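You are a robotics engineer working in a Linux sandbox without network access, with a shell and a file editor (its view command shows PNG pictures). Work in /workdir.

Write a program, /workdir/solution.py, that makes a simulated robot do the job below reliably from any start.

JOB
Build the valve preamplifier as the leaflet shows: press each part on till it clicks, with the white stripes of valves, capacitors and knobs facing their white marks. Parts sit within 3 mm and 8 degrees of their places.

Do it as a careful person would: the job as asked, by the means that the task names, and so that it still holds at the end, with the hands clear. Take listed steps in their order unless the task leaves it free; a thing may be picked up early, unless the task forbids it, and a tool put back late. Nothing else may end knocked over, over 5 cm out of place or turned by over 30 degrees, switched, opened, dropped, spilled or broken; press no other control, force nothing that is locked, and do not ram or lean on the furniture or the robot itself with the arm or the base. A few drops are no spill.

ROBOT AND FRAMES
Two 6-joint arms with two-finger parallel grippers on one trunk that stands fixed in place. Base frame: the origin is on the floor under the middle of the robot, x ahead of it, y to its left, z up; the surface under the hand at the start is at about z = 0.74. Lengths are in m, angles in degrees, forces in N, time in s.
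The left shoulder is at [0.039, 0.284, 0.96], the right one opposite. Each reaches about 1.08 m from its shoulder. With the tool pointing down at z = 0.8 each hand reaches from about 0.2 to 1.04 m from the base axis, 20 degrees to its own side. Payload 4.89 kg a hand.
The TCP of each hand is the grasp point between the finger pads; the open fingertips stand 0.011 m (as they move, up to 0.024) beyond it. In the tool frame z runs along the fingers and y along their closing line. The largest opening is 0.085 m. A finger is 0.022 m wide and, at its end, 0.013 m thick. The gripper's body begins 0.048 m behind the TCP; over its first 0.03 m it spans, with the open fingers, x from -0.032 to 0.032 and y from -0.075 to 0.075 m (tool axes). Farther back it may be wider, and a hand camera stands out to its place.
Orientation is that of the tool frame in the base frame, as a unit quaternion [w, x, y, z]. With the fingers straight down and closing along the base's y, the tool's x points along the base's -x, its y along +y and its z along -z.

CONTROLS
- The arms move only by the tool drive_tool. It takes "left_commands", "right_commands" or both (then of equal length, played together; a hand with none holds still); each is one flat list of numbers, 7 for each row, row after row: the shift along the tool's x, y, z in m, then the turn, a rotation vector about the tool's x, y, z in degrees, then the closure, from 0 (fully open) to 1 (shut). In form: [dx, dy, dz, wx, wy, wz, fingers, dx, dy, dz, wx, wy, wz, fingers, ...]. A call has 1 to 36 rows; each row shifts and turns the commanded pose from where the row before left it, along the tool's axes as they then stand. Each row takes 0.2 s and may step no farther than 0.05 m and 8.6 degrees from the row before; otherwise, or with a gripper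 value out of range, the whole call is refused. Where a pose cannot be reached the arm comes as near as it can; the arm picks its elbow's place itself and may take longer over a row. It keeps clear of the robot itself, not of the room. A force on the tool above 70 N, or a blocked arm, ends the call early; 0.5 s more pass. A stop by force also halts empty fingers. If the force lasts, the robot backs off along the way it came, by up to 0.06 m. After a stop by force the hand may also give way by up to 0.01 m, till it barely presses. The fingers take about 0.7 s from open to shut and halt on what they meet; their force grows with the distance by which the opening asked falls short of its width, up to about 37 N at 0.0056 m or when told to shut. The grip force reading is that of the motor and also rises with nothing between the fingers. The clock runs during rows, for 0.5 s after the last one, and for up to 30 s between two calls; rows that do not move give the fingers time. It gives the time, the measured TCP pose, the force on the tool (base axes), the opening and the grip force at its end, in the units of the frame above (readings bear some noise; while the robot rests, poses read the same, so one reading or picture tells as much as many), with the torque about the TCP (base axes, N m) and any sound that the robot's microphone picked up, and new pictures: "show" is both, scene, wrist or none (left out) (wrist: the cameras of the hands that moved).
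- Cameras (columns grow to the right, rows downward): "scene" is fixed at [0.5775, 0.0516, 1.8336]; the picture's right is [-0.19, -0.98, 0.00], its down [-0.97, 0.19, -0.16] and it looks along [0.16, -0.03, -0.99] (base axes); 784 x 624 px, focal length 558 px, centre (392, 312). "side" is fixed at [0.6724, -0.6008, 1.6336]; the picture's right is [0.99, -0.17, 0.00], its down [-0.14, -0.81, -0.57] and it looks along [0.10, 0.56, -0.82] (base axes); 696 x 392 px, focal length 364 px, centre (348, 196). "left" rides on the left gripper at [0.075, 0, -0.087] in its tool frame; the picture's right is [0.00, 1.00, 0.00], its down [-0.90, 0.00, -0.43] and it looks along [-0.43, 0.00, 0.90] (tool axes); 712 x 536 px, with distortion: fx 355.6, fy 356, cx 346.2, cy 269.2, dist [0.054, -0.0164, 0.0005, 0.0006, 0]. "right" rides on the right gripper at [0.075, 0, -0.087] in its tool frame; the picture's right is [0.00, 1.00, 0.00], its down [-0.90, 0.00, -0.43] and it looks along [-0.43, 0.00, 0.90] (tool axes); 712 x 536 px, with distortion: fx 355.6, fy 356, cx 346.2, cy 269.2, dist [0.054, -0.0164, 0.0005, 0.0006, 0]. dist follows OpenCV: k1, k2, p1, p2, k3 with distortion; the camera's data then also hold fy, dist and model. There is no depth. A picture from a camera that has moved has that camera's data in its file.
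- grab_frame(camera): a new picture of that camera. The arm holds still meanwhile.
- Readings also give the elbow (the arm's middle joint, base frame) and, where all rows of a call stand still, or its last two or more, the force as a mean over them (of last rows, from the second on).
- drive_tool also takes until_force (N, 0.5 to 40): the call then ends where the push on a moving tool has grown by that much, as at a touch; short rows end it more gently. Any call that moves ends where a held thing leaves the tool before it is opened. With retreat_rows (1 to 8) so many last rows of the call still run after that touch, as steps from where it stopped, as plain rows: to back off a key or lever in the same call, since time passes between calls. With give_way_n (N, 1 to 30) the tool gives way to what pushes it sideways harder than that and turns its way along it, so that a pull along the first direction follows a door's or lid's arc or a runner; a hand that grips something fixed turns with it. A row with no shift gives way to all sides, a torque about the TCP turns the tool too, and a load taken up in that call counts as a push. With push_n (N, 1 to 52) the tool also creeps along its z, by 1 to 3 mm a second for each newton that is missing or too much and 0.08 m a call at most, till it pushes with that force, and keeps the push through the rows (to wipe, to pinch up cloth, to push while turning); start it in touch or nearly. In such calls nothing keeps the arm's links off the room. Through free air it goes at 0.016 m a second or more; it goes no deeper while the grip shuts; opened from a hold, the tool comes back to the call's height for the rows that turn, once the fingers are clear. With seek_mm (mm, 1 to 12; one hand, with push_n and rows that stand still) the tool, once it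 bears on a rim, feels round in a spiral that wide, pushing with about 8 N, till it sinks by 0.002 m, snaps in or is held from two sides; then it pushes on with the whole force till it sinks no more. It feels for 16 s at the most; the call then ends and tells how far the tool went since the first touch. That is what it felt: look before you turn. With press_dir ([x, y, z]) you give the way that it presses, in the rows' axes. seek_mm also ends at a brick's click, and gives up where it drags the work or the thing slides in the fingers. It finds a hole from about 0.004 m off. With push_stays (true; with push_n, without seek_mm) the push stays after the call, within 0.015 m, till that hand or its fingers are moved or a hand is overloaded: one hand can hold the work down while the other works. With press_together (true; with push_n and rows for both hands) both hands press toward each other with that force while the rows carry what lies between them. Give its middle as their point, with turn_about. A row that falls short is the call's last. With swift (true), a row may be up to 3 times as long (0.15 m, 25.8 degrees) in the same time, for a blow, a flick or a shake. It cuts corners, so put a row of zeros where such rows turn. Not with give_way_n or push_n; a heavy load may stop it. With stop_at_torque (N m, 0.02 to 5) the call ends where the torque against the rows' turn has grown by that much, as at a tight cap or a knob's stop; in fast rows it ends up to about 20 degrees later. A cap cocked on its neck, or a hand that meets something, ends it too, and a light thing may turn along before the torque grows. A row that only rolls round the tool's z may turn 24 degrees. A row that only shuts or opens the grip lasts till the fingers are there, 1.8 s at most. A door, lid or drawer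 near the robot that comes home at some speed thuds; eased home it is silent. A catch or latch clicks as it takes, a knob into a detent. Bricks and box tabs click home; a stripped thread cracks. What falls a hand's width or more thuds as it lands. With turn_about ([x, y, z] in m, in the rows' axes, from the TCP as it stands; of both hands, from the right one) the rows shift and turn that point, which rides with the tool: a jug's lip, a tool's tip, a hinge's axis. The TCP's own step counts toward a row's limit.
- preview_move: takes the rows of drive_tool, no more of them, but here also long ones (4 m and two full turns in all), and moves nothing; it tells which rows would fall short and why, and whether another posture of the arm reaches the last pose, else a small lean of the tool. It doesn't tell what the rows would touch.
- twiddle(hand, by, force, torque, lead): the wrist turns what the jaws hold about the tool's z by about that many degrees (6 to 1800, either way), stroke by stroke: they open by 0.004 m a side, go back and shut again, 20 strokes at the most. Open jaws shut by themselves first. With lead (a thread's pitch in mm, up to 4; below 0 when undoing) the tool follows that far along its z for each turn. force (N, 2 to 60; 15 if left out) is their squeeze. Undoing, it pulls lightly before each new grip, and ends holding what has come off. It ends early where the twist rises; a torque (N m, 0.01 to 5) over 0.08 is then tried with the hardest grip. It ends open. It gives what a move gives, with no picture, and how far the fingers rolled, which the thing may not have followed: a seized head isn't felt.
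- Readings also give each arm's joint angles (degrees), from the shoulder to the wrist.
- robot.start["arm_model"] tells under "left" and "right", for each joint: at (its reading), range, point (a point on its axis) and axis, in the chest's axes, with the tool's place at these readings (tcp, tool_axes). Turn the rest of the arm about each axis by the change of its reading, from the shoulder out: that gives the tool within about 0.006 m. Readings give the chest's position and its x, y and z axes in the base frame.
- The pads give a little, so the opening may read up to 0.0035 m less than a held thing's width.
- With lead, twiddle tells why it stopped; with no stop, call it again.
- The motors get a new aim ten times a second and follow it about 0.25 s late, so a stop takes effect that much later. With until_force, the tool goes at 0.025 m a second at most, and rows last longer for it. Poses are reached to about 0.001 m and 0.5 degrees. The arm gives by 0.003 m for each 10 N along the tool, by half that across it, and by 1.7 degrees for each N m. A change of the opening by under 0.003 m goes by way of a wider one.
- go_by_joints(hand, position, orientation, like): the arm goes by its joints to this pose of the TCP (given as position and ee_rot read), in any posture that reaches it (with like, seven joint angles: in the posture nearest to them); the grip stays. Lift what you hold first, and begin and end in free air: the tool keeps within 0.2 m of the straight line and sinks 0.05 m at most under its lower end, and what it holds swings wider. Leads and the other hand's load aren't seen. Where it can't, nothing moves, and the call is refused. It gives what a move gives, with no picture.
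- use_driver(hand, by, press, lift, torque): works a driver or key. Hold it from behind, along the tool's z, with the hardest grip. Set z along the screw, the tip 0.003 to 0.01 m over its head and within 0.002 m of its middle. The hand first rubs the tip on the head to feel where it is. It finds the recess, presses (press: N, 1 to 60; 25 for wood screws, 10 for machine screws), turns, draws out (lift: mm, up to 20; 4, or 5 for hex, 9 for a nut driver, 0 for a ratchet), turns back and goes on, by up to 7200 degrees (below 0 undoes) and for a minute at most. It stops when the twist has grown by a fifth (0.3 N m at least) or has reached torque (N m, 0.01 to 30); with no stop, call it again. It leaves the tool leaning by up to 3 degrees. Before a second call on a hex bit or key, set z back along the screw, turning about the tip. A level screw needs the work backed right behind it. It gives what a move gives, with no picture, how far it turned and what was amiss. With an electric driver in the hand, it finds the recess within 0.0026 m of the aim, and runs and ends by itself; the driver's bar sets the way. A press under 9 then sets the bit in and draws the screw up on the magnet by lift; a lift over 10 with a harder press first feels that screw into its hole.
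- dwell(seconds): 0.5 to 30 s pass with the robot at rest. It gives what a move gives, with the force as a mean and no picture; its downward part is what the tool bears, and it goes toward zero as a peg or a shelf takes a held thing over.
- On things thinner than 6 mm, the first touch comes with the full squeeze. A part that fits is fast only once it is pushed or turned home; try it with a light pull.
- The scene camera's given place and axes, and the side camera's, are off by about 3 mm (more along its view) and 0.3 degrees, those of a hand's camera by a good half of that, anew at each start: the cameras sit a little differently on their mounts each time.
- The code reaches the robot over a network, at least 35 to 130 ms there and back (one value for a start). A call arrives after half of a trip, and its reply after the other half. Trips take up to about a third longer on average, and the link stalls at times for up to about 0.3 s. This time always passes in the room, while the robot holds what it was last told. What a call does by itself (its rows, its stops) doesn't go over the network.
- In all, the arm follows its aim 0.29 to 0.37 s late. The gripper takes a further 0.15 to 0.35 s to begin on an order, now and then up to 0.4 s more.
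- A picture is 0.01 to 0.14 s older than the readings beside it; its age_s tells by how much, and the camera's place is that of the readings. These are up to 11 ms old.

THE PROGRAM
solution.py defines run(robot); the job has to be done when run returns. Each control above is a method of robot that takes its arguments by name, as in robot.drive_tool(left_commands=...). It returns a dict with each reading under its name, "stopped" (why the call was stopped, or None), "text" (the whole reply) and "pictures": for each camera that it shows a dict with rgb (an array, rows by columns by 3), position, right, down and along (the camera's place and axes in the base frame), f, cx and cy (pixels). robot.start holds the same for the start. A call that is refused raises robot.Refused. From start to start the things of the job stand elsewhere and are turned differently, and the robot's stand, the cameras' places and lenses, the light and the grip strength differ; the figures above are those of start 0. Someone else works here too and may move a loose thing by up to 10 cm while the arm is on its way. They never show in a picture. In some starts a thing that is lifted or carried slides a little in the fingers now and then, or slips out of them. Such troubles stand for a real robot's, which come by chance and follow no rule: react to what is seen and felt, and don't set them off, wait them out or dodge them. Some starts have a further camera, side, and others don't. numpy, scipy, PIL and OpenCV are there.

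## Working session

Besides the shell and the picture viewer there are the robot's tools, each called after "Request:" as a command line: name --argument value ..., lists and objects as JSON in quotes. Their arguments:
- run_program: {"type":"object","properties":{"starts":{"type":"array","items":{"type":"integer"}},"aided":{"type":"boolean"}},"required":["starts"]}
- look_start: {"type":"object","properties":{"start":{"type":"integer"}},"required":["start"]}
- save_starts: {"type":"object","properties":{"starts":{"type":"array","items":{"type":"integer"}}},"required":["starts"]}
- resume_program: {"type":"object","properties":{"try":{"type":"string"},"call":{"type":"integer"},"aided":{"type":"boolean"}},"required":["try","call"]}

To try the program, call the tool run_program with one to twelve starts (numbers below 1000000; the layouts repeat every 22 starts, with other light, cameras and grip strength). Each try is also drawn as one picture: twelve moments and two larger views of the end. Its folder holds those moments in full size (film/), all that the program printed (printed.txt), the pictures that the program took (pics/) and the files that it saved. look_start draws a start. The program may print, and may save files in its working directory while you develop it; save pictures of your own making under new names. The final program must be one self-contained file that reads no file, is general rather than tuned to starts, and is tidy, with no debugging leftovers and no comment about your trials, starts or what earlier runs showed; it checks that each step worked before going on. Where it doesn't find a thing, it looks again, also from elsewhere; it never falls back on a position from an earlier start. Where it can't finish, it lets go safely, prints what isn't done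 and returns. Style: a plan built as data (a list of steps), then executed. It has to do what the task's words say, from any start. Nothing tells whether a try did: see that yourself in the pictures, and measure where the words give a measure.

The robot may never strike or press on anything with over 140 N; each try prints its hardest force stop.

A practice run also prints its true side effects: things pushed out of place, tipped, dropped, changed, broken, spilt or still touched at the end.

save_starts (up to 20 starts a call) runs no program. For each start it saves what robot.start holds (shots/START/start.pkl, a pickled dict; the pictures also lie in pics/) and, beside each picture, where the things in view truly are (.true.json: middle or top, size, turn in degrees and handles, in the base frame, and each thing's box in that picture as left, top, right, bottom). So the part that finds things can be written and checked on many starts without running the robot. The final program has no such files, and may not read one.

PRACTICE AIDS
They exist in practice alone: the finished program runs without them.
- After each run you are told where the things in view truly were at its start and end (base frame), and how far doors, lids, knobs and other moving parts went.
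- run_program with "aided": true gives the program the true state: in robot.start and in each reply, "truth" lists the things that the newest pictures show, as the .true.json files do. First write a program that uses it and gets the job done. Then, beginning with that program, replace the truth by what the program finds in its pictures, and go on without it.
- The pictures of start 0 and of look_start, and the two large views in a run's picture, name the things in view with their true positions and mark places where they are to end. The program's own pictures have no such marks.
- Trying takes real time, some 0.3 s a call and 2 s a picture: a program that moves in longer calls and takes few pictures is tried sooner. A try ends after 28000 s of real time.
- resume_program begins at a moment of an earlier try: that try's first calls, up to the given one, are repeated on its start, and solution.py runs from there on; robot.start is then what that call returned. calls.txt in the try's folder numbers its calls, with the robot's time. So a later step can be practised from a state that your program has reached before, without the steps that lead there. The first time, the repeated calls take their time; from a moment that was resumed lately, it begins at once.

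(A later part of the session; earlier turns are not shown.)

```bash
cd /workdir; cat src/s3_vision.py
```

```text
# ------------------------------------------------------------------ pictures

def is_neutral_dark(red, blue, light):
    return (ramp(-light, 0.28, 0.55) * ramp(-red, -0.30, -0.15) * ramp(blue, -0.45, -0.25)
            * ramp(-blue, -0.55, -0.42) * ramp(red + 0.9 * blue, -0.35, -0.2))


# How like a colour a pixel is, from its log ratios red/green and blue/green and its log
# brightness, each taken against the table's wood.
COLOURS = {
    'blue': lambda red, blue, light: ramp(blue, 0.40, 0.54),
    'green': lambda red, blue, light: ramp(-red - 0.9 * blue, 0.12, 0.26) * ramp(-red, 0.15, 0.3),
    'red': lambda red, blue, light: ramp(red + blue, 0.22, 0.4) * ramp(red, 0.1, 0.25),
    'yellow': lambda red, blue, light: (ramp(-blue - 1.5 * red, 0.1, 0.28) * ramp(-blue, 0.1, 0.25)
                                        * ramp(red, -0.2, -0.1) * ramp(light, -1.5, -1.1)),
    'copper': lambda red, blue, light: ramp(red + 0.12 * blue, 0.17, 0.27) * ramp(-red - blue, -0.25, -0.1),
    'dark': is_neutral_dark,
    'shade': lambda red, blue, light: ramp(-light, 0.35, 0.6),
    'grey': lambda red, blue, light: ramp(blue, 0.15, 0.28) * ramp(-blue, -0.60, -0.48),
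    'steel': lambda red, blue, light: ramp(blue, 0.22, 0.29) * ramp(-blue, -0.55, -0.45) * ramp(light, -0.7, -0.45),
    'paper': lambda red, blue, light: ramp(blue, 0.09, 0.14) * ramp(-blue, -0.30, -0.26) * ramp(light, 0.0, 0.1),
    'teak': lambda red, blue, light: ramp(red + 0.6 * blue, 0.035, 0.075) * ramp(-red, -0.35, -0.25),
    'wood': lambda red, blue, light: ramp(-np.hypot(red, blue), -0.22, -0.12) * ramp(light, -0.65, -0.45),
}


def wood_colour(rgb):
    """The table's colour in a picture (logs of r, g, b) and the share of the picture that shows it."""
    logs = np.log(rgb[::3, ::3].reshape(-1, 3) + 4.0)
    red, blue = logs[:, 0] - logs[:, 1], logs[:, 2] - logs[:, 1]
    wood = (red > 0.12) & (red < 0.42) & (blue > -0.62) & (blue < -0.26) & (logs[:, 1] > np.log(90.0))
    return (np.median(logs[wood], axis=0) if wood.any() else np.log([190.0, 142.0, 96.0])), wood.mean()


class View:
    """One picture and its camera. 'mount' corrects the camera's given pose, in its own axes."""

    def __init__(self, picture, mount=np.zeros(6), wood=None):
        self.rgb = np.asarray(picture['rgb'], np.float32)
        self.size = np.array(self.rgb.shape[1::-1])
        axes = np.stack([picture['right'], picture['down'], picture['along']], axis=1)
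        self.given_pose = pose_at(picture['position'], axes)
        self.focal = np.array([picture['f'], picture.get('fy', picture['f'])])
        self.middle = np.array([picture['cx'], picture['cy']]) - 0.5
        self.distortion = np.array(picture.get('dist', np.zeros(5)), float)
        self.wood = wood_colour(self.rgb)[0] if wood is None else wood
        self.screens = []                                   # solids of the robot that block the sight
        self.usable = np.ones(self.rgb.shape[:2], np.float32)
        self.maps = {}
        self.remount(mount)

    def remount(self, mount):
        self.pose = self.given_pose @ pose_at(mount[:3], Rotation.from_rotvec(mount[3:]).as_matrix())
        self.eye = self.pose[:3, 3]

    def project(self, points):
        inner = local(self.pose, points)
        depth = np.maximum(inner[..., 2], 1e-3)
        x, y = np.clip(inner[..., 0] / depth, -1.6, 1.6), np.clip(inner[..., 1] / depth, -1.6, 1.6)
        k1, k2, p1, p2, k3 = self.distortion
        square = x * x + y * y
        gain = 1 + square * (k1 + square * (k2 + square * k3))
        return self.middle + self.focal * np.stack([x * gain + 2 * p1 * x * y + p2 * (square + 2 * x * x),
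                                                    y * gain + 2 * p2 * x * y + p1 * (square + 2 * y * y)], axis=-1)

    def on_level(self, pixels, height):
        """Where the rays through these pixels meet a level plane."""
        flat = (np.reshape(pixels, (-1, 1, 2)) - self.middle) / self.focal
        flat = cv2.undistortPoints(flat, np.eye(3), self.distortion).reshape(-1, 2)
        rays = np.c_[flat, np.ones(len(flat))] @ self.pose[:3, :3].T
        points = self.eye + rays * ((height - self.eye[2]) / np.minimum(rays[:, 2], -1e-3))[:, None]
        return points.reshape(np.shape(pixels)[:-1] + (3,))

    def scale(self, point):
        """Pixels to the metre at a point."""
        return self.focal[0] / max(local(self.pose, point)[2], 0.03)

    def likeness(self, colour):
        if colour not in self.maps:
            logs = np.log(cv2.GaussianBlur(self.rgb, (0, 0), 0.6) + 4.0) - self.wood.astype(np.float32)
            red, green, blue = np.moveaxis(logs, -1, 0)
            self.maps[colour] = COLOURS[colour](red - green, blue - green, green).astype(np.float32)
        return self.maps[colour]

    def slopes(self):
        """The picture's gradients along columns and rows, as shares of its local brightness."""
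        if 'slopes' not in self.maps:
            smooth = cv2.GaussianBlur(self.rgb, (0, 0), 0.8)
            level = 8.0 * (cv2.GaussianBlur(self.rgb.mean(axis=2), (0, 0), 2.0)[..., None] + 30.0)
            self.maps['slopes'] = [cv2.Sobel(smooth, cv2.CV_32F, *order) / level for order in ((1, 0), (0, 1))]
        return self.maps['slopes']

    def edge_strength(self, pixels, normals):
        along_x, along_y = (sample(slope, pixels) for slope in self.slopes())
        return length(along_x * normals[..., :1] + along_y * normals[..., 1:])

    def sees(self, points, solids=()):
        pixels = self.project(points)
        seen = np.all((pixels > 3) & (pixels < self.size - 4), axis=-1) & (sample(self.usable, pixels) > 0.5)
        middle = points.reshape(-1, 3).mean(axis=0)
        spread, way = length(points - middle).max(), unit(middle - self.eye)
        for solid in (*self.screens, *solids):
            if length(cross(solid.centre - self.eye, way)) < spread + length(solid.half):
                seen &= ~solid.hides(self.eye, points)
        return seen

    def blot(self, mask, points, margin=0):
        """Clears the mask where the hull of these points shows."""
        hull = cv2.convexHull(self.project(points).round().astype(np.int32))
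        cv2.fillConvexPoly(mask, hull, 0)
        if margin:
            cv2.polylines(mask, [hull], True, 0, 2 * int(np.ceil(margin)))


def sample(image, pixels):
    """The image's values at pixel positions, in an array of any shape."""
    flat = np.asarray(pixels, np.float32).reshape(-1, 2)
    grid = np.zeros((len(flat) // 128 + 1, 128, 2), np.float32)
    grid.reshape(-1, 2)[:len(flat)] = flat
    values = cv2.remap(image, grid, None, cv2.INTER_LINEAR, borderMode=cv2.BORDER_REPLICATE)
    return values.reshape((-1,) + image.shape[2:])[:len(flat)].reshape(np.shape(pixels)[:-1] + image.shape[2:])


def square_grid(reach, step):
    ticks = np.arange(-int(reach / step), int(reach / step) + 1) * step
    return np.stack(np.meshgrid(ticks, ticks), axis=-1)


# ------------------------------------------------------------------ the outlines of things

RING = radial(np.arange(0.0, 360.0, 7.5))
VALVE_BASE, VALVE_GLASS = 0.021, 0.014


def edge_rows(points, tangents, is_outer):
    """Rows of: a point on an edge, the edge's direction, whether the edge is on the silhouette."""
    rows = np.empty((len(points), 7))
    rows[:, :3], rows[:, 3:6], rows[:, 6] = points, tangents, is_outer
    return rows


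def rim_edges(eye, radius, height, is_end_seen, centre=np.zeros(3)):
    facing = RING @ (eye - centre) > radius
    return edge_rows(centre + RING * radius + height * Z, cross(Z, RING), facing != is_end_seen)[facing | is_end_seen]


def flank_edges(eye, radius, low, high):
    spread = np.degrees(np.arccos(min(radius / length(eye[:2] + 1e-9), 1.0)))
    heights = np.arange(low + 0.002, high - 0.001 if spread > 20.0 else low, 0.002)
    sides = radial(bearing(eye) + np.array([-spread, spread]))
    return edge_rows((radius * sides[:, None] + heights[:, None] * Z).reshape(-1, 3), Z, True)


def box_edges(eye, half, height, rounding, spacing):
    half, middle, rows = np.array([*half, height / 2]), height / 2 * Z, []
    for along, first, second in ((0, 1, 2), (1, 2, 0), (2, 0, 1)):
        tangent = np.eye(3)[along]
        offsets = np.linspace(-1, 1, int(2 * half[along] / spacing) + 1)[:, None] * (half[along] - 0.003) * tangent
        for signs in itertools.product((-1, 1), repeat=2):
            normals = np.eye(3)[[first, second]] * np.array(signs)[:, None]
            seen, diagonal = normals @ (eye - middle) > half[[first, second]], normals.sum(axis=0)
            if seen.any():
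                corner = middle + diagonal * (half - rounding)
                outward = unit(diagonal if seen.all() else cross(tangent, eye - corner))
                rows.append(edge_rows(corner + np.sign(outward @ diagonal) * outward * rounding + offsets,
                                      tangent, not seen.all()))
    return np.vstack(rows)


def valve_edges(eye):
    dome = (VALVE.height - VALVE_GLASS) * Z
    way, distance = unit(eye - dome), length(eye - dome)
    first = unit(cross(way, Z + 1e-3 * X))
    outward = RING[:, :1] * first + RING[:, 1:2] * cross(way, first)
    sine = VALVE_GLASS / distance
    points = dome + VALVE_GLASS * (sine * way + np.sqrt(1 - sine ** 2) * outward)
    crown = edge_rows(points, cross(way, outward), True)[points[:, 2] > dome[2]]
    collar = rim_edges(eye, VALVE.half[0], VALVE_BASE, False)
    collar[:, 6] = False
    body = np.vstack([rim_edges(eye, VALVE.half[0], 0.0, eye[2] < 0.0), collar,
                      flank_edges(eye, VALVE.half[0], 0.0, VALVE_BASE),
                      flank_edges(eye, VALVE_GLASS, VALVE_BASE, dome[2])[::2]])
    behind = (length(cross(dome - eye, unit(body[:, :3] - eye))) < VALVE_GLASS - 0.0005) & (eye[2] > dome[2])
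    return np.vstack([crown, body[~behind]])


def edges_of(kind, eye):
    """The edges that a thing shows to an eye, in its own frame."""
    if kind is VALVE:
        return valve_edges(eye)
    if kind is BOARD:
        holes = [edge_rows([x, y, kind.height] + radius * RING[::2], cross(Z, RING[::2]), False) for x, y, radius in BOARD_HOLES]
        return np.vstack([box_edges(eye, kind.half, kind.height, 0.0, 0.008), *holes])
    if not kind.is_round:
        return box_edges(eye, kind.half, kind.height, 0.0015, 0.003 if kind.pins else 0.01)
    radius = kind.half[0]
    return np.vstack([rim_edges(eye, radius, 0.0, eye[2] < 0.0), flank_edges(eye, radius, 0.0, kind.height),
                      rim_edges(eye, radius, kind.height, eye[2] > kind.height)])


class Outline:
    """The edges of a thing at a pose that a view shows."""

    def __init__(self, view, kind, pose, solids=()):
        rows = edges_of(kind, local(pose, view.eye))
        points = apply(pose, rows[:, :3])
        seen = view.sees(points, solids)
        self.share = seen.mean()
        rows, self.points = rows[seen], points[seen]
        self.pixels = view.project(self.points)
        tangent = unit(view.project(self.points + 1e-4 * rows[:, 3:6] @ pose[:3, :3].T) - self.pixels)
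        self.normals = tangent[:, ::-1] * [1.0, -1.0]
        middle = apply(pose, [0.0, 0.0, kind.height / 2])
        self.normals *= np.where(np.sum(self.normals * (self.pixels - view.project(middle)), axis=1) < 0, -1, 1)[:, None]
        self.outer = rows[:, 6] > 0.5
        self.span = 2 * min(*kind.half, 0.02) * view.scale(middle)


def match(view, kind, outline, shifts=np.zeros((1, 2))):
    """How well an outline, shifted in the picture, lies on edges and round the thing's colour (0 to 1)."""
    if outline.outer.sum() < 8:
        return np.zeros(len(shifts))
    pixels = outline.pixels + shifts[:, None]
    edge = ramp(view.edge_strength(pixels, outline.normals), 0.008, 0.05).mean(axis=1)
    offsets = np.array([-max(0.1 * outline.span, 1.2), -0.3 * outline.span, max(0.1 * outline.span, 2.0)])
    rings = pixels[:, outline.outer] + outline.normals[outline.outer] * offsets[:, None, None, None]
    own, second = sample(view.likeness(kind.colour), rings), sample(view.likeness(kind.second_colour), rings[:2])
    inside = np.maximum(own[:2], 0.75 * second).mean(axis=(0, 2)) * ramp(own[:2].mean(axis=(0, 2)), -0.02, 0.08)
    return 0.45 * edge + 0.55 * np.maximum(inside - 0.7 * own[2].mean(axis=1), 0.0)


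def search(view, kind, pose, reach, solids=()):
    """The best level shift of a pose within a reach, with its match."""
    outline = Outline(view, kind, pose, solids)
    if outline.share < 0.3:
        return 0.0, pose
    middle = apply(pose, [0.0, 0.0, kind.height / 2])
    reach = reach * view.scale(middle)
    shifts = square_grid(reach, max(reach / 7.0, 1.0)).reshape(-1, 2)
    scores = match(view, kind, outline, shifts)
    best = np.argmax(scores)
    return scores[best], shifted(pose, view.on_level(view.project(middle) + shifts[best], middle[2]) - middle)


LEVEL_FREEDOM = np.diag([0.005, 0.005, 0.0, 0.0, 0.0, 0.1])
FULL_FREEDOM = np.diag([0.005, 0.005, 0.004, 0.15, 0.15, 0.15])


def snap_to_edges(view, kind, pose, freedom, solids=(), ranges=(4.0, 3.0, 2.0, 1.5, 1.5)):
    """Moves a pose till its outline lies on the picture's edges.

    The columns of 'freedom' are the twists that it may make, each of a likely size.
    """
    start, pivot, amounts = pose, apply(pose, [0.0, 0.0, kind.height / 2]), np.zeros(freedom.shape[1])
    for reach in ranges:
        outline = Outline(view, kind, pose, solids)
        if len(outline.points) < 12:
            break
        offsets, normals = np.arange(-reach - 0.5, reach + 0.6, 0.25), outline.normals[:, None]
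        strength = view.edge_strength(outline.pixels[:, None] + offsets[:, None] * normals, normals)
        is_peak = (strength[:, 1:-1] >= strength[:, :-2]) & (strength[:, 1:-1] > strength[:, 2:])
        merit = is_peak * np.sqrt(strength[:, 1:-1]) * np.exp(-0.5 * (offsets[1:-1] / reach) ** 2)
        peak = merit.argmax(axis=1) + 1
        around = np.take_along_axis(strength, np.clip(peak[:, None] + np.arange(-4, 5), 0, len(offsets) - 1), axis=1)
        bulk = np.maximum(around - 0.8 * around[:, 4:5], 1e-9)
        misses = offsets[peak] + 0.25 * (bulk @ np.arange(-4, 5)) / bulk.sum(axis=1)
        trust = is_peak.any(axis=1) * ramp(around[:, 4], 0.008, 0.05) * np.where(outline.outer, 1.0, 0.5)
        motions = freedom[:3].T[:, None] + cross(freedom[3:].T[:, None], outline.points - pivot)
        jacobian = np.sum((view.project(outline.points + 0.01 * motions) - outline.pixels) * outline.normals, axis=-1).T * 100
        step = np.zeros_like(amounts)
        for _ in range(4):
            weights = trust / (1 + ((misses - jacobian @ step) / (0.3 * reach)) ** 2)
            step = np.linalg.solve(jacobian.T @ (jacobian * weights[:, None]) + np.eye(len(step)),
                                   jacobian.T @ (weights * misses) - amounts)
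        amounts += step
        pose = twisted(start, freedom @ amounts, pivot)
    return match(view, kind, Outline(view, kind, pose, solids))[0], pose


# ------------------------------------------------------------------ stripes, labels and ends

def patch_likeness(view, kind, pose, centre, normal, half, solids):
    """How much a flat patch of a part shows the part's colour; None where it is not in sight."""
    across = unit(cross(normal, Z + 1e-3 * X))
    grid = square_grid(half, half / 3).reshape(-1, 2)
    points = apply(pose, centre + grid[:, :1] * across + grid[:, 1:] * cross(normal, across))
    seen = view.sees(points, solids)
    facing = unit(local(pose, view.eye) - centre) @ normal
    if seen.mean() < 0.4 or facing < 0.15 or facing * view.scale(points[0]) < 330.0:
        return None
    return sample(view.likeness(kind.colour), view.project(points[seen])).mean()


def end_verdict(view, kind, pose, solids):
    """Whether the pose has the part's top at the right end: True, False or None."""
    if kind in (VALVE, SHIELD):
        return True
    if kind in (RED_KNOB, BLACK_KNOB):
        return None
    for centre, normal in ((kind.height * Z, Z), (0.0 * Z, -Z)):
        likeness = patch_likeness(view, kind, pose, centre, normal, 0.007, solids)
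        if likeness is not None and abs(likeness - 0.3) > 0.12:
            is_coloured_end = (normal[2] < 0) if kind is CAPACITOR else (normal[2] > 0)
            return bool(likeness > 0.3) == is_coloured_end
    return None


def label_angle(view, kind, pose, solids):
    """By how much a transformer's pose must spin to face its label, or None."""
    for side in (1.0, -1.0):
        likeness = patch_likeness(view, kind, pose, side * kind.half[0] * X + 0.031 * Z, side * X, 0.008, solids)
        if likeness is not None and abs(likeness - 0.65) > 0.15:
            return 0.0 if (likeness < 0.65) == (side > 0) else 180.0
    return None


def stripe_angle(view, kind, pose, solids):
    """By how much a round part's pose must spin to face its stripe, or None; and the blank directions."""
    radius, eye = kind.half[0], local(pose, view.eye)
    angles = np.arange(0.0, 360.0, 1.5)
    outward = radial(angles)[:, None, None]
    if kind in (RED_KNOB, BLACK_KNOB):
        stripe, tracks = 0.0025, [(np.linspace(0.4 * radius, radius - 0.0015, 8), np.full(8, kind.height + 0.0004), True)]
    else:
        top = VALVE_BASE if kind is VALVE else kind.height
        stripe, tracks = 0.0046, [(np.full(8, radius + 0.0003), np.linspace(0.003, top - 0.003, 8), False)]
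    channel = view.rgb[..., 0 if kind is CAPACITOR else 1].copy()
    best, blank = None, np.zeros(len(angles), bool)
    for radii, heights, is_on_top in tracks:
        lateral = np.array([-0.5 * stripe - 0.0016, -0.25 * stripe, 0.0, 0.25 * stripe, 0.5 * stripe + 0.0016])
        around = radial(angles[:, None, None] + np.degrees(lateral / radii[:, None]))
        points = around * radii[:, None, None] + heights[:, None, None] * Z
        facing = np.sum(unit(eye - points) * (Z if is_on_top else around), axis=-1)
        world = apply(pose, points)
        seen = np.all(view.sees(world, solids) & (facing > 0.12), axis=2)
        pixels = view.project(world)
        seen &= length(pixels[:, :, 3] - pixels[:, :, 1]) > 1.0
        values = np.log(sample(channel, pixels) + 12.0)
        contrast = values[..., 1:4].mean(axis=2) - values[..., [0, 4]].max(axis=2)
        count = seen.sum(axis=1)
        ordered = np.sort(np.where(seen, contrast, np.inf), axis=1)
        score = np.where(count >= 3, ordered[np.arange(len(angles)), count // 3], 0.0)
        blank |= (count >= 4) & (np.median(facing[..., 2], axis=1) > 0.3)
        peak = np.argmax(score)
        if score[peak] > 0.3:
            offsets = np.arange(-12, 13)
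            weights = np.maximum(score[(peak + offsets) % len(angles)] - 0.3 * score[peak], 0.0)
            best = angles[peak] + 1.5 * (weights @ offsets) / weights.sum()
    return best, (radial(angles[blank]) @ pose[:3, :3].T if best is None else [])
```

```bash
cd /workdir; cat src/s4_finders.py src/s5_bench.py
```

```text
# ------------------------------------------------------------------ finding the big things

def hull_of_largest(mask, opening):
    """The convex hull of the mask's largest patch, in pixels; None if there is none."""
    mask = cv2.morphologyEx(mask.astype(np.uint8), cv2.MORPH_OPEN, np.ones((opening, opening)))
    count, labels, stats, _ = cv2.connectedComponentsWithStats(mask)
    if count < 2 or stats[1:, cv2.CC_STAT_AREA].max() < 1500:
        return None
    largest = labels == 1 + np.argmax(stats[1:, cv2.CC_STAT_AREA])
    return cv2.convexHull(cv2.findNonZero(largest.astype(np.uint8)))[:, 0]


def table_hull(view):
    return hull_of_largest(view.likeness('wood') * view.usable > 0.5, 5)


def table_mask(view):
    mask, hull = np.zeros(view.usable.shape, np.uint8), table_hull(view)
    if hull is not None:
        cv2.fillConvexPoly(mask, hull, 1)
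    return mask * view.usable


def find_furnishing(view, kind):
    """The chassis, the board or the leaflet: the rectangle of its size that best holds its colour."""
    likeness = view.likeness(kind.colour) * (view.usable if kind is LEAFLET else table_mask(view))
    size = int(2 * kind.half[1] * view.scale(view.on_level(view.middle, TABLE)))
    if kind is LEAFLET:
        likeness = cv2.morphologyEx(likeness, cv2.MORPH_CLOSE, np.ones((5, 5)))
        for contour in cv2.findContours((likeness > 0.5).astype(np.uint8), cv2.RETR_EXTERNAL, cv2.CHAIN_APPROX_SIMPLE)[0]:
            cv2.fillPoly(likeness, [contour], 1.0)
    peak = cv2.minMaxLoc(cv2.blur(likeness, (size, size), borderType=cv2.BORDER_CONSTANT))[3]
    lean = LEAFLET_LEAN if kind is LEAFLET else 0.0
    stance = pose_at(kind.half[1] * np.sin(np.radians(lean)) * Z, turn(X, lean))
    grid = square_grid(kind.half[0] + 0.016, 0.008).reshape(-1, 2)
    over = (np.abs(grid) - kind.half).max(axis=1)
    is_used = (over < 0.016) & ((over > -0.024) | (np.arange(len(grid)) % 3 == 0))
    face, is_inner = apply(stance, np.c_[grid, np.full(len(grid), kind.height)][is_used]), over[is_used] < 0.0
    score, place, yaw = 0.0, view.on_level(np.array(peak), TABLE + face[:, 2].mean()) - face[:, 2].mean() * Z, -90.0
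    for step, spread, count in ((0.024, 36.0 if lean else 90.0, 19), (0.009, 9.0, 7), (0.003, 3.0, 7)):
        places, tries = place + np.pad(square_grid(3.5 * step, step).reshape(-1, 2), ((0, 0), (0, 1))), []
        for angle in yaw + np.linspace(-spread, spread, count):
            points = face @ turn(Z, angle).T + places[:, None]
            seen, values = view.sees(points), sample(likeness, view.project(points))
            inner, border = ((values * seen)[:, part].sum(axis=1) / (seen[:, part].sum(axis=1) + 10)
                             for part in (is_inner, ~is_inner))
            best = np.argmax(inner - 0.5 * border)
            tries.append(((inner - 0.5 * border)[best], places[best], angle))
        score, place, yaw = max(tries, key=lambda item: item[0])
    if score < 0.3:
        return None
    fits = [snap_to_edges(view, kind, pose_at(place, turn(Z, yaw + flip)) @ stance, LEVEL_FREEDOM)
            for flip in ((0.0,) if lean else (0.0, 180.0))]
    if kind is CHASSIS:
        back_row = [[x, BACK_ROW + y, SOCKET_TOP] for x in np.arange(-0.135, 0.135, 0.004) for y in (-0.008, 0.008)]
        fits = [(-sample(likeness, view.project(apply(pose, back_row))).mean(), pose) for _, pose in fits]
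    thing = Thing(kind, max(fits, key=lambda fit: fit[0])[1])
    thing.seen_from = length(thing.centre - view.eye)
    return thing


# ------------------------------------------------------------------ the chassis's print and holes

def landmarks():
    """Rows of: place on the chassis, sign of its contrast, half its window, least and greatest area."""
    dot, hole, mark = (-1.0, 0.0045, 1.5e-6, 9e-6), (-1.0, 0.0042, 4e-6, 20e-6), (1.0, 0.009, 30e-6, 60e-6)
    rows = []
    for step in PLAN:
        seat = np.array(step.seat)
        if step.kind is VALVE:
            rows.append((seat[0], 0.0226, DECK + 0.0003, *mark))
            rows += [(*(seat + [x, y, 0.0]), *hole) for x, y in ((0.007, 0), (-0.007, 0), (0, 0.0055), (0, -0.0085))]
        elif step.kind in (RED_KNOB, BLACK_KNOB):
            rows.append((seat[0], -0.0314, DECK + 0.0003, *mark))
            rows += [(*(seat + 0.021 * radial(BACK + 27.0 * n))[:2], DECK, *dot) for n in range(-5, 6) if n]
    return np.array(rows)


LANDMARKS = landmarks()


def landmarks_in_sight(view, pose, solids):
    points = apply(pose, LANDMARKS[:, :3])
    rims = points[:, None] + 0.7 * LANDMARKS[:, 4, None, None] * radial([0.0, 90.0, 180.0, 270.0]) + 0.001 * Z
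    way = view.eye - points
    return np.all(view.sees(rims, solids), axis=1) & (way[:, 2] / length(way) ** 2 * view.focal[0] > 700.0)


def align_landmarks(view, pose, solids, reach):
    """The chassis's pose within a reach at which most landmarks fall on spots of their kind."""
    chosen = LANDMARKS[landmarks_in_sight(view, pose, solids)]
    if len(chosen) < 5:
        return pose
    logs, middle = np.log(view.rgb.mean(axis=2) + 10.0), apply(pose, chosen[:, :3]).mean(axis=0)
    blur = 0.001 * view.scale(middle)
    spots = np.clip(cv2.GaussianBlur(logs, (0, 0), blur) - cv2.GaussianBlur(logs, (0, 0), 3 * blur), -0.08, 0.08)
    shifts = np.pad(square_grid(reach, 0.001).reshape(-1, 2), ((0, 0), (0, 1)))
    best = -np.inf, pose
    for yaw in np.linspace(-1.0, 1.0, 7) * reach / 0.35:
        turned = twisted(pose, np.r_[np.zeros(5), yaw], middle)
        scores = sample(spots, view.project(apply(turned, chosen[:, :3]) + shifts[:, None])) @ chosen[:, 3]
        if scores.max() > best[0]:
            best = scores.max(), shifted(turned, shifts[scores.argmax()])
    return best[1]


def spot_landmarks(view, pose, solids):
    """Landmarks found near where the pose puts them: their places on the chassis and in the picture."""
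    step, grey, places, pixels = 0.0002, view.rgb.mean(axis=2), [], []
    for *place, sign, reach, least, most in LANDMARKS[landmarks_in_sight(view, pose, solids)]:
        grid = view.project(apply(pose, place + np.pad(square_grid(reach, step), ((0, 0), (0, 0), (0, 1)))))
        patch = sample(grey, grid)
        contrast = sign * (patch - np.median(patch))
        if contrast.max() < 10.0:
            continue
        _, labels, stats, _ = cv2.connectedComponentsWithStats((contrast > 0.5 * contrast.max()).astype(np.uint8))
        spot = labels == 1 + np.argmax(stats[1:, cv2.CC_STAT_AREA])
        if least < spot.sum() * step ** 2 < most and spot.sum() == spot[1:-1, 1:-1].sum():
            places.append(place)
            pixels.append(grid[spot].mean(axis=0))
    return np.reshape(places, (-1, 3)), np.reshape(pixels, (-1, 2))


def fit_chassis(views, pose, solids, mount=None, reach=0.004):
    """The chassis's pose from its landmarks in a hand camera's views, and that camera's mount.

    Without a mount given, it is worked out too. The pose is None where too few landmarks fit.
    """
    is_free, mount = mount is None, np.zeros(6) if mount is None else mount
    guesses = [align_landmarks(view, pose, solids, reach) for view in views]
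    pose = guesses[0]
    for _ in range(2):
        spots = [spot_landmarks(view, guess, solids) for view, guess in zip(views, guesses)]
        if min(len(places) for places, _ in spots) < 5:
            return None, mount

        def moved(values):
            return spun(shifted(pose, [0.001 * values[0], 0.001 * values[1], 0.0]), 0.5 * values[2])

        def misses(values):
            for view in views:
                view.remount(0.001 * values[3:] if is_free else mount)
            return np.concatenate([(view.project(apply(moved(values), places)) - pixels).ravel()
                                   for view, (places, pixels) in zip(views, spots)] + [0.1 * values])

        values = least_squares(misses, np.r_[np.zeros(3), 1000 * mount][:9 if is_free else 3],
                               loss='soft_l1', f_scale=0.3).x
        errors = length(misses(values)[:-len(values)].reshape(-1, 2))
        pose, mount = moved(values), 0.001 * values[3:] if is_free else mount
        guesses = [pose] * len(views)
    expected = sum(landmarks_in_sight(view, pose, solids).sum() for view in views)
    return (pose if np.sum(errors < 1.0) >= max(5, 0.4 * expected) else None), mount


# ------------------------------------------------------------------ finding the parts

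def resting_poses(kind, place):
    """The ways in which a part may rest with its middle over a point of a level surface, and how unlikely each is."""
    yaws = np.arange(0.0, 180.0, 15.0)
    standing = [0.0] if kind.is_round else yaws
    poses = [(pose_at(place + kind.pins * Z, turn(Z, yaw)), 0.0) for yaw in standing if kind is not CAPACITOR]
    if kind.pins and kind is not VALVE:
        poses += [(pose_at(place + kind.height * Z, turn(Z, yaw) @ DOWNWARD), 0.12) for yaw in standing]
    for roll, yaw in itertools.product((0,) if kind.is_round else (0, 1), np.r_[yaws, yaws + 180.0] if kind is VALVE else yaws):
        rotation = turn(Z, yaw) @ turn(Y, 90.0) @ turn(Z, 90.0 * roll)
        poses.append((pose_at(place + kind.half[roll] * Z - rotation[:, 2] * kind.height / 2, rotation),
                      0.0 if kind is CAPACITOR else 0.1))
    return poses


def holes_of(board):
    return [apply(board.pose, [x, y, BOARD.height]) for x, y, _ in BOARD_HOLES] if board else []


def guesses_at(view, kind, pixel, slabs):
    """Poses of a part that would show at this pixel, on the table or on a slab, and how unlikely each is."""
    guesses = []
    for slab in (None, *slabs):
        for pose, penalty in resting_poses(kind, (TABLE + (slab.kind.height if slab else 0.0)) * Z):
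            middle = apply(pose, [0.0, 0.0, kind.height / 2])
            place = view.on_level(pixel, middle[2])
            under = [other for other in slabs if np.all(np.abs(local(other.pose, place)[:2]) < other.kind.half)]
            if under == ([slab] if slab else []) and place[0] < 1.25:
                guesses.append((shifted(pose, place - middle), penalty + (0.05 if slab else 0.0)))
    return guesses


def seeds_of(view, kind, free):
    """Middles of those patches of a part's colour that are about its size."""
    likeness = np.maximum(view.likeness(kind.colour), (kind is BLACK_KNOB) * view.likeness(kind.second_colour))
    patches = (likeness * free > 0.5).astype(np.uint8)
    gap = 2 * int(0.004 * view.scale(view.on_level(view.middle, TABLE))) + 1
    patches = cv2.morphologyEx(patches, cv2.MORPH_CLOSE, cv2.getStructuringElement(cv2.MORPH_ELLIPSE, (gap, gap)))
    count, labels, stats, middles = cv2.connectedComponentsWithStats(patches)
    seeds = []
    for index in range(1, count):
        left, top, width, height, area = stats[index]
        scale = view.scale(view.on_level(middles[index], TABLE + kind.height / 2))
        share = area / (2 * kind.half[0] * max(kind.height, 2 * kind.half[0]) * scale ** 2)
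        is_cut = min(left, top, *(view.size - [left + width, top + height])) == 0
        if 0.06 < share < (1.5 if is_cut else 5.0):
            pixels = np.argwhere(labels == index)[:, ::-1].astype(np.float32)
            seeds.append(middles[index])
            if share > 1.0:
                way = np.linalg.svd(pixels - middles[index], full_matrices=False)[2][0]
                along = (pixels - middles[index]) @ way
                seeds += [pixels[along * side > 0.25 * along.std()].mean(axis=0) for side in (-1, 1)]
    return seeds


def evenness(view, kind, pose):
    """How plain the middle of a part looks, from 0 to 1: a knob is plain, a valve's glass glitters."""
    centre = apply(pose, [0.0, 0.0, kind.height - (VALVE_GLASS if kind is VALVE else 0.0)])
    disc = square_grid(1.0, 0.125).reshape(-1, 2)
    pixels = view.project(centre) + disc[length(disc) < 1.0] * 0.0105 * view.scale(centre)
    logs = np.log(sample(view.rgb, pixels).mean(axis=1) + 15.0)
    return ramp(-np.median(np.abs(logs - np.median(logs))), -0.16, -0.07)


def settle(view, kind, pose, solids):
    """Fits a pose that is nearly right; tells how well the part then matches."""
    score, pose = snap_to_edges(view, kind, pose, LEVEL_FREEDOM, solids)
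    if kind.colour == 'dark' and pose[2, 2] > 0.98:
        score -= 0.25 * abs(evenness(view, kind, pose) - (kind is BLACK_KNOB))
    return score, pose


def find_parts(view, kind, free, slabs, solids, odds):
    """Parts of one kind where the picture is free, in poses no more unlikely than 'odds': (match, kind, pose)."""
    groups = [(guesses_at(view, kind, pixel, slabs), 1.1 * kind.half[0]) for pixel in seeds_of(view, kind, free)]
    for slab in slabs:
        for hole in holes_of(slab) if slab.kind is BOARD and kind.pins else ():
            if sample(free, view.project(hole + kind.height / 2 * Z)) > 0.5 and view.sees(hole[None])[0]:
                yaws = [0.0] if kind.is_round else np.arange(0.0, 180.0, 15.0)
                groups.append(([(pose_at(hole, turn(Z, yaw)), 0.0) for yaw in yaws], 0.008))
    found = []
    for guesses, reach in groups:
        tries = [(*search(view, kind, pose, reach, solids), penalty) for pose, penalty in guesses if penalty <= odds]
        for score, pose, penalty in sorted(tries, key=lambda item: item[2] - item[0])[:2]:
            if score > 0.35:
                score, pose = settle(view, kind, pose, solids)
                hidden = 1.0 - Outline(view, kind, pose, solids).share
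                found.append((score - penalty - 0.5 * max(hidden - 0.15, 0.0), kind, pose))
    return found
# ------------------------------------------------------------------ what is known of the table

NEW, FOUND, LOST = 0.62, 0.52, 0.42      # the matches at which a part is believed, confirmed and given up
CLOSE = 0.30                  # a look from nearer than this is good enough to grip by


class Bench:
    """The things on the table, as last seen."""

    def __init__(self):
        self.chassis = self.board = self.leaflet = self.table = self.overview = None
        self.loose, self.done = [], []
        self.held = None

    def seat(self, step):
        return self.chassis.pose @ pose_at(step.seat, turn(Z, step.faces))

    def slabs(self):
        return [slab for slab in (self.chassis, self.board) if slab]

    def solids(self, *without):
        mounted = [Thing(step.kind, self.seat(step)) for step in self.done]
        things = [*self.slabs(), self.leaflet, *mounted, *self.loose]
        return solids_of(thing for thing in things if thing and thing not in without)

    def missing(self, kind):
        known = [*self.loose, *self.done, *([self.held] if self.held else [])]
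        return sum(step.kind is kind for step in PLAN) - sum(item.kind is kind for item in known)

    def find_furnishings(self, view):
        """Finds the table, the leaflet, the chassis and the board; keeps closer looks that still hold."""
        self.overview, hull = view, table_hull(view)
        if self.table is None and hull is not None:
            self.table = view.on_level(hull, TABLE)[:, :2].astype(np.float32)
        for kind in (CHASSIS, BOARD, LEAFLET):
            old, new = getattr(self, kind.name), find_furnishing(view, kind)
            if new and (not old or np.any(np.array(difference(old.pose, new.pose)) > (0.016, 3.0))):
                setattr(self, kind.name, new)

    def observe(self, view):
        """Brings the loose parts up to date from a view, and looks there for those that are missing."""
        free, shown = table_mask(view), []
        for part in sorted(self.loose, key=lambda part: length(part.centre - view.eye)):
            shown.append(self.revisit(view, part))
        if any(self.missing(kind) > 0 for kind in KINDS):
            for solid in self.solids(self.board, *self.loose) + solids_of(filter(None, shown)) + view.screens:
                view.blot(free, solid.skin(0.02), 0.002 * view.scale(solid.centre))
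            self.discover(view, free)

    def revisit(self, view, part):
        """Checks a part against a view; gives it as that view shows it, or None if it is gone."""
        distance, solids = length(part.centre - view.eye), self.solids(part, self.board)
        share = Outline(view, part.kind, part.pose, solids).share
        is_overview = view.eye[2] > TABLE + 0.7
        if share < 0.55 or (distance > 0.38 and not is_overview):
            return part
        is_vague = max(distance, part.seen_from) > 0.5
        yaws = (-12.0, -6.0, 0.0, 6.0, 12.0) if is_vague and not (part.kind.is_round and part.is_upright) else (0.0,)
        tries = [search(view, part.kind, twisted(part.pose, np.r_[np.zeros(5), np.radians(yaw)], part.centre),
                        0.014 if is_vague else 0.006, solids) for yaw in yaws]
        score, pose = settle(view, part.kind, max(tries, key=lambda item: item[0])[1], solids)
        if distance < CLOSE and part.kind is not SHIELD and (score < 0.7 or not part.is_upright):
            free_score, free_pose = snap_to_edges(view, part.kind, pose, FULL_FREEDOM, solids, (8, 6, 4, 3, 2, 2, 1.5))
            if free_score > score + 0.08 and not Thing(part.kind, free_pose).is_upright:
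                score, pose = free_score, free_pose
        if score < LOST and share > 0.8:
            self.loose.remove(part)
            return None
        if score > FOUND and (distance < 1.25 * part.seen_from or (distance < CLOSE and share > 0.9)):
            part.pose, part.seen_from = pose, distance
        if score > FOUND and distance < CLOSE:
            read_marks(view, part, solids)
        return Thing(part.kind, pose)

    def discover(self, view, free):
        for odds in (0.0, 1.0):
            for colour in dict.fromkeys(kind.colour for kind in KINDS):
                kinds = [kind for kind in KINDS if kind.colour == colour]
                if all(self.missing(kind) <= 0 for kind in kinds):
                    continue
                solids = self.solids(self.board)
                found = [fit for kind in kinds for fit in find_parts(view, kind, free, self.slabs(), solids, odds)]
                for score, kind, pose in sorted(found, key=lambda fit: -fit[0]):
                    part = Thing(kind, pose)
                    part.seen_from = length(part.centre - view.eye)
                    if score > NEW and sample(free, view.project(part.centre)) > 0.5 and self.has_room_for(part):
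                        self.loose.append(part)
                        view.blot(free, part.solids()[0].skin(0.01), 0.002 * view.scale(part.centre))
                        if part.seen_from < CLOSE:
                            read_marks(view, part, solids)

    def has_room_for(self, part):
        """Whether a newly seen part can be real. A close look outvotes a far one."""
        axis = apply(part.pose, np.linspace(0.25, 0.75, 3)[:, None] * part.kind.height * Z)
        if any(solid.distance(axis).min() < 0.4 * min(part.kind.half[0], 0.015) for solid in self.solids()):
            return False
        if self.missing(part.kind) <= 0:
            rivals = [other for other in self.loose if other.kind is part.kind and other.seen_from > 0.5]
            if part.seen_from > CLOSE or not rivals:
                return False
            self.loose = [other for other in self.loose if other not in rivals]
        return True


def read_marks(view, part, solids):
    """Turns a part's frame so that it agrees with the end and the stripe or label that the view shows."""
    kind = part.kind
    if not part.knows_top:
        verdict = end_verdict(view, kind, part.pose, solids)
        if verdict is False:
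            part.pose = part.pose @ pose_at(kind.height * Z, DOWNWARD)
        part.knows_top = verdict is not None
    if not kind.is_marked:
        angle = 0.0
    elif kind.is_round:
        angle, blank = stripe_angle(view, kind, part.pose, solids)
        part.blank_sides += list(blank)
    else:
        angle = label_angle(view, kind, part.pose, solids)
    if angle is not None:
        part.pose, part.knows_face = spun(part.pose, angle), True
        part.knows_top |= kind in (RED_KNOB, BLACK_KNOB)
```

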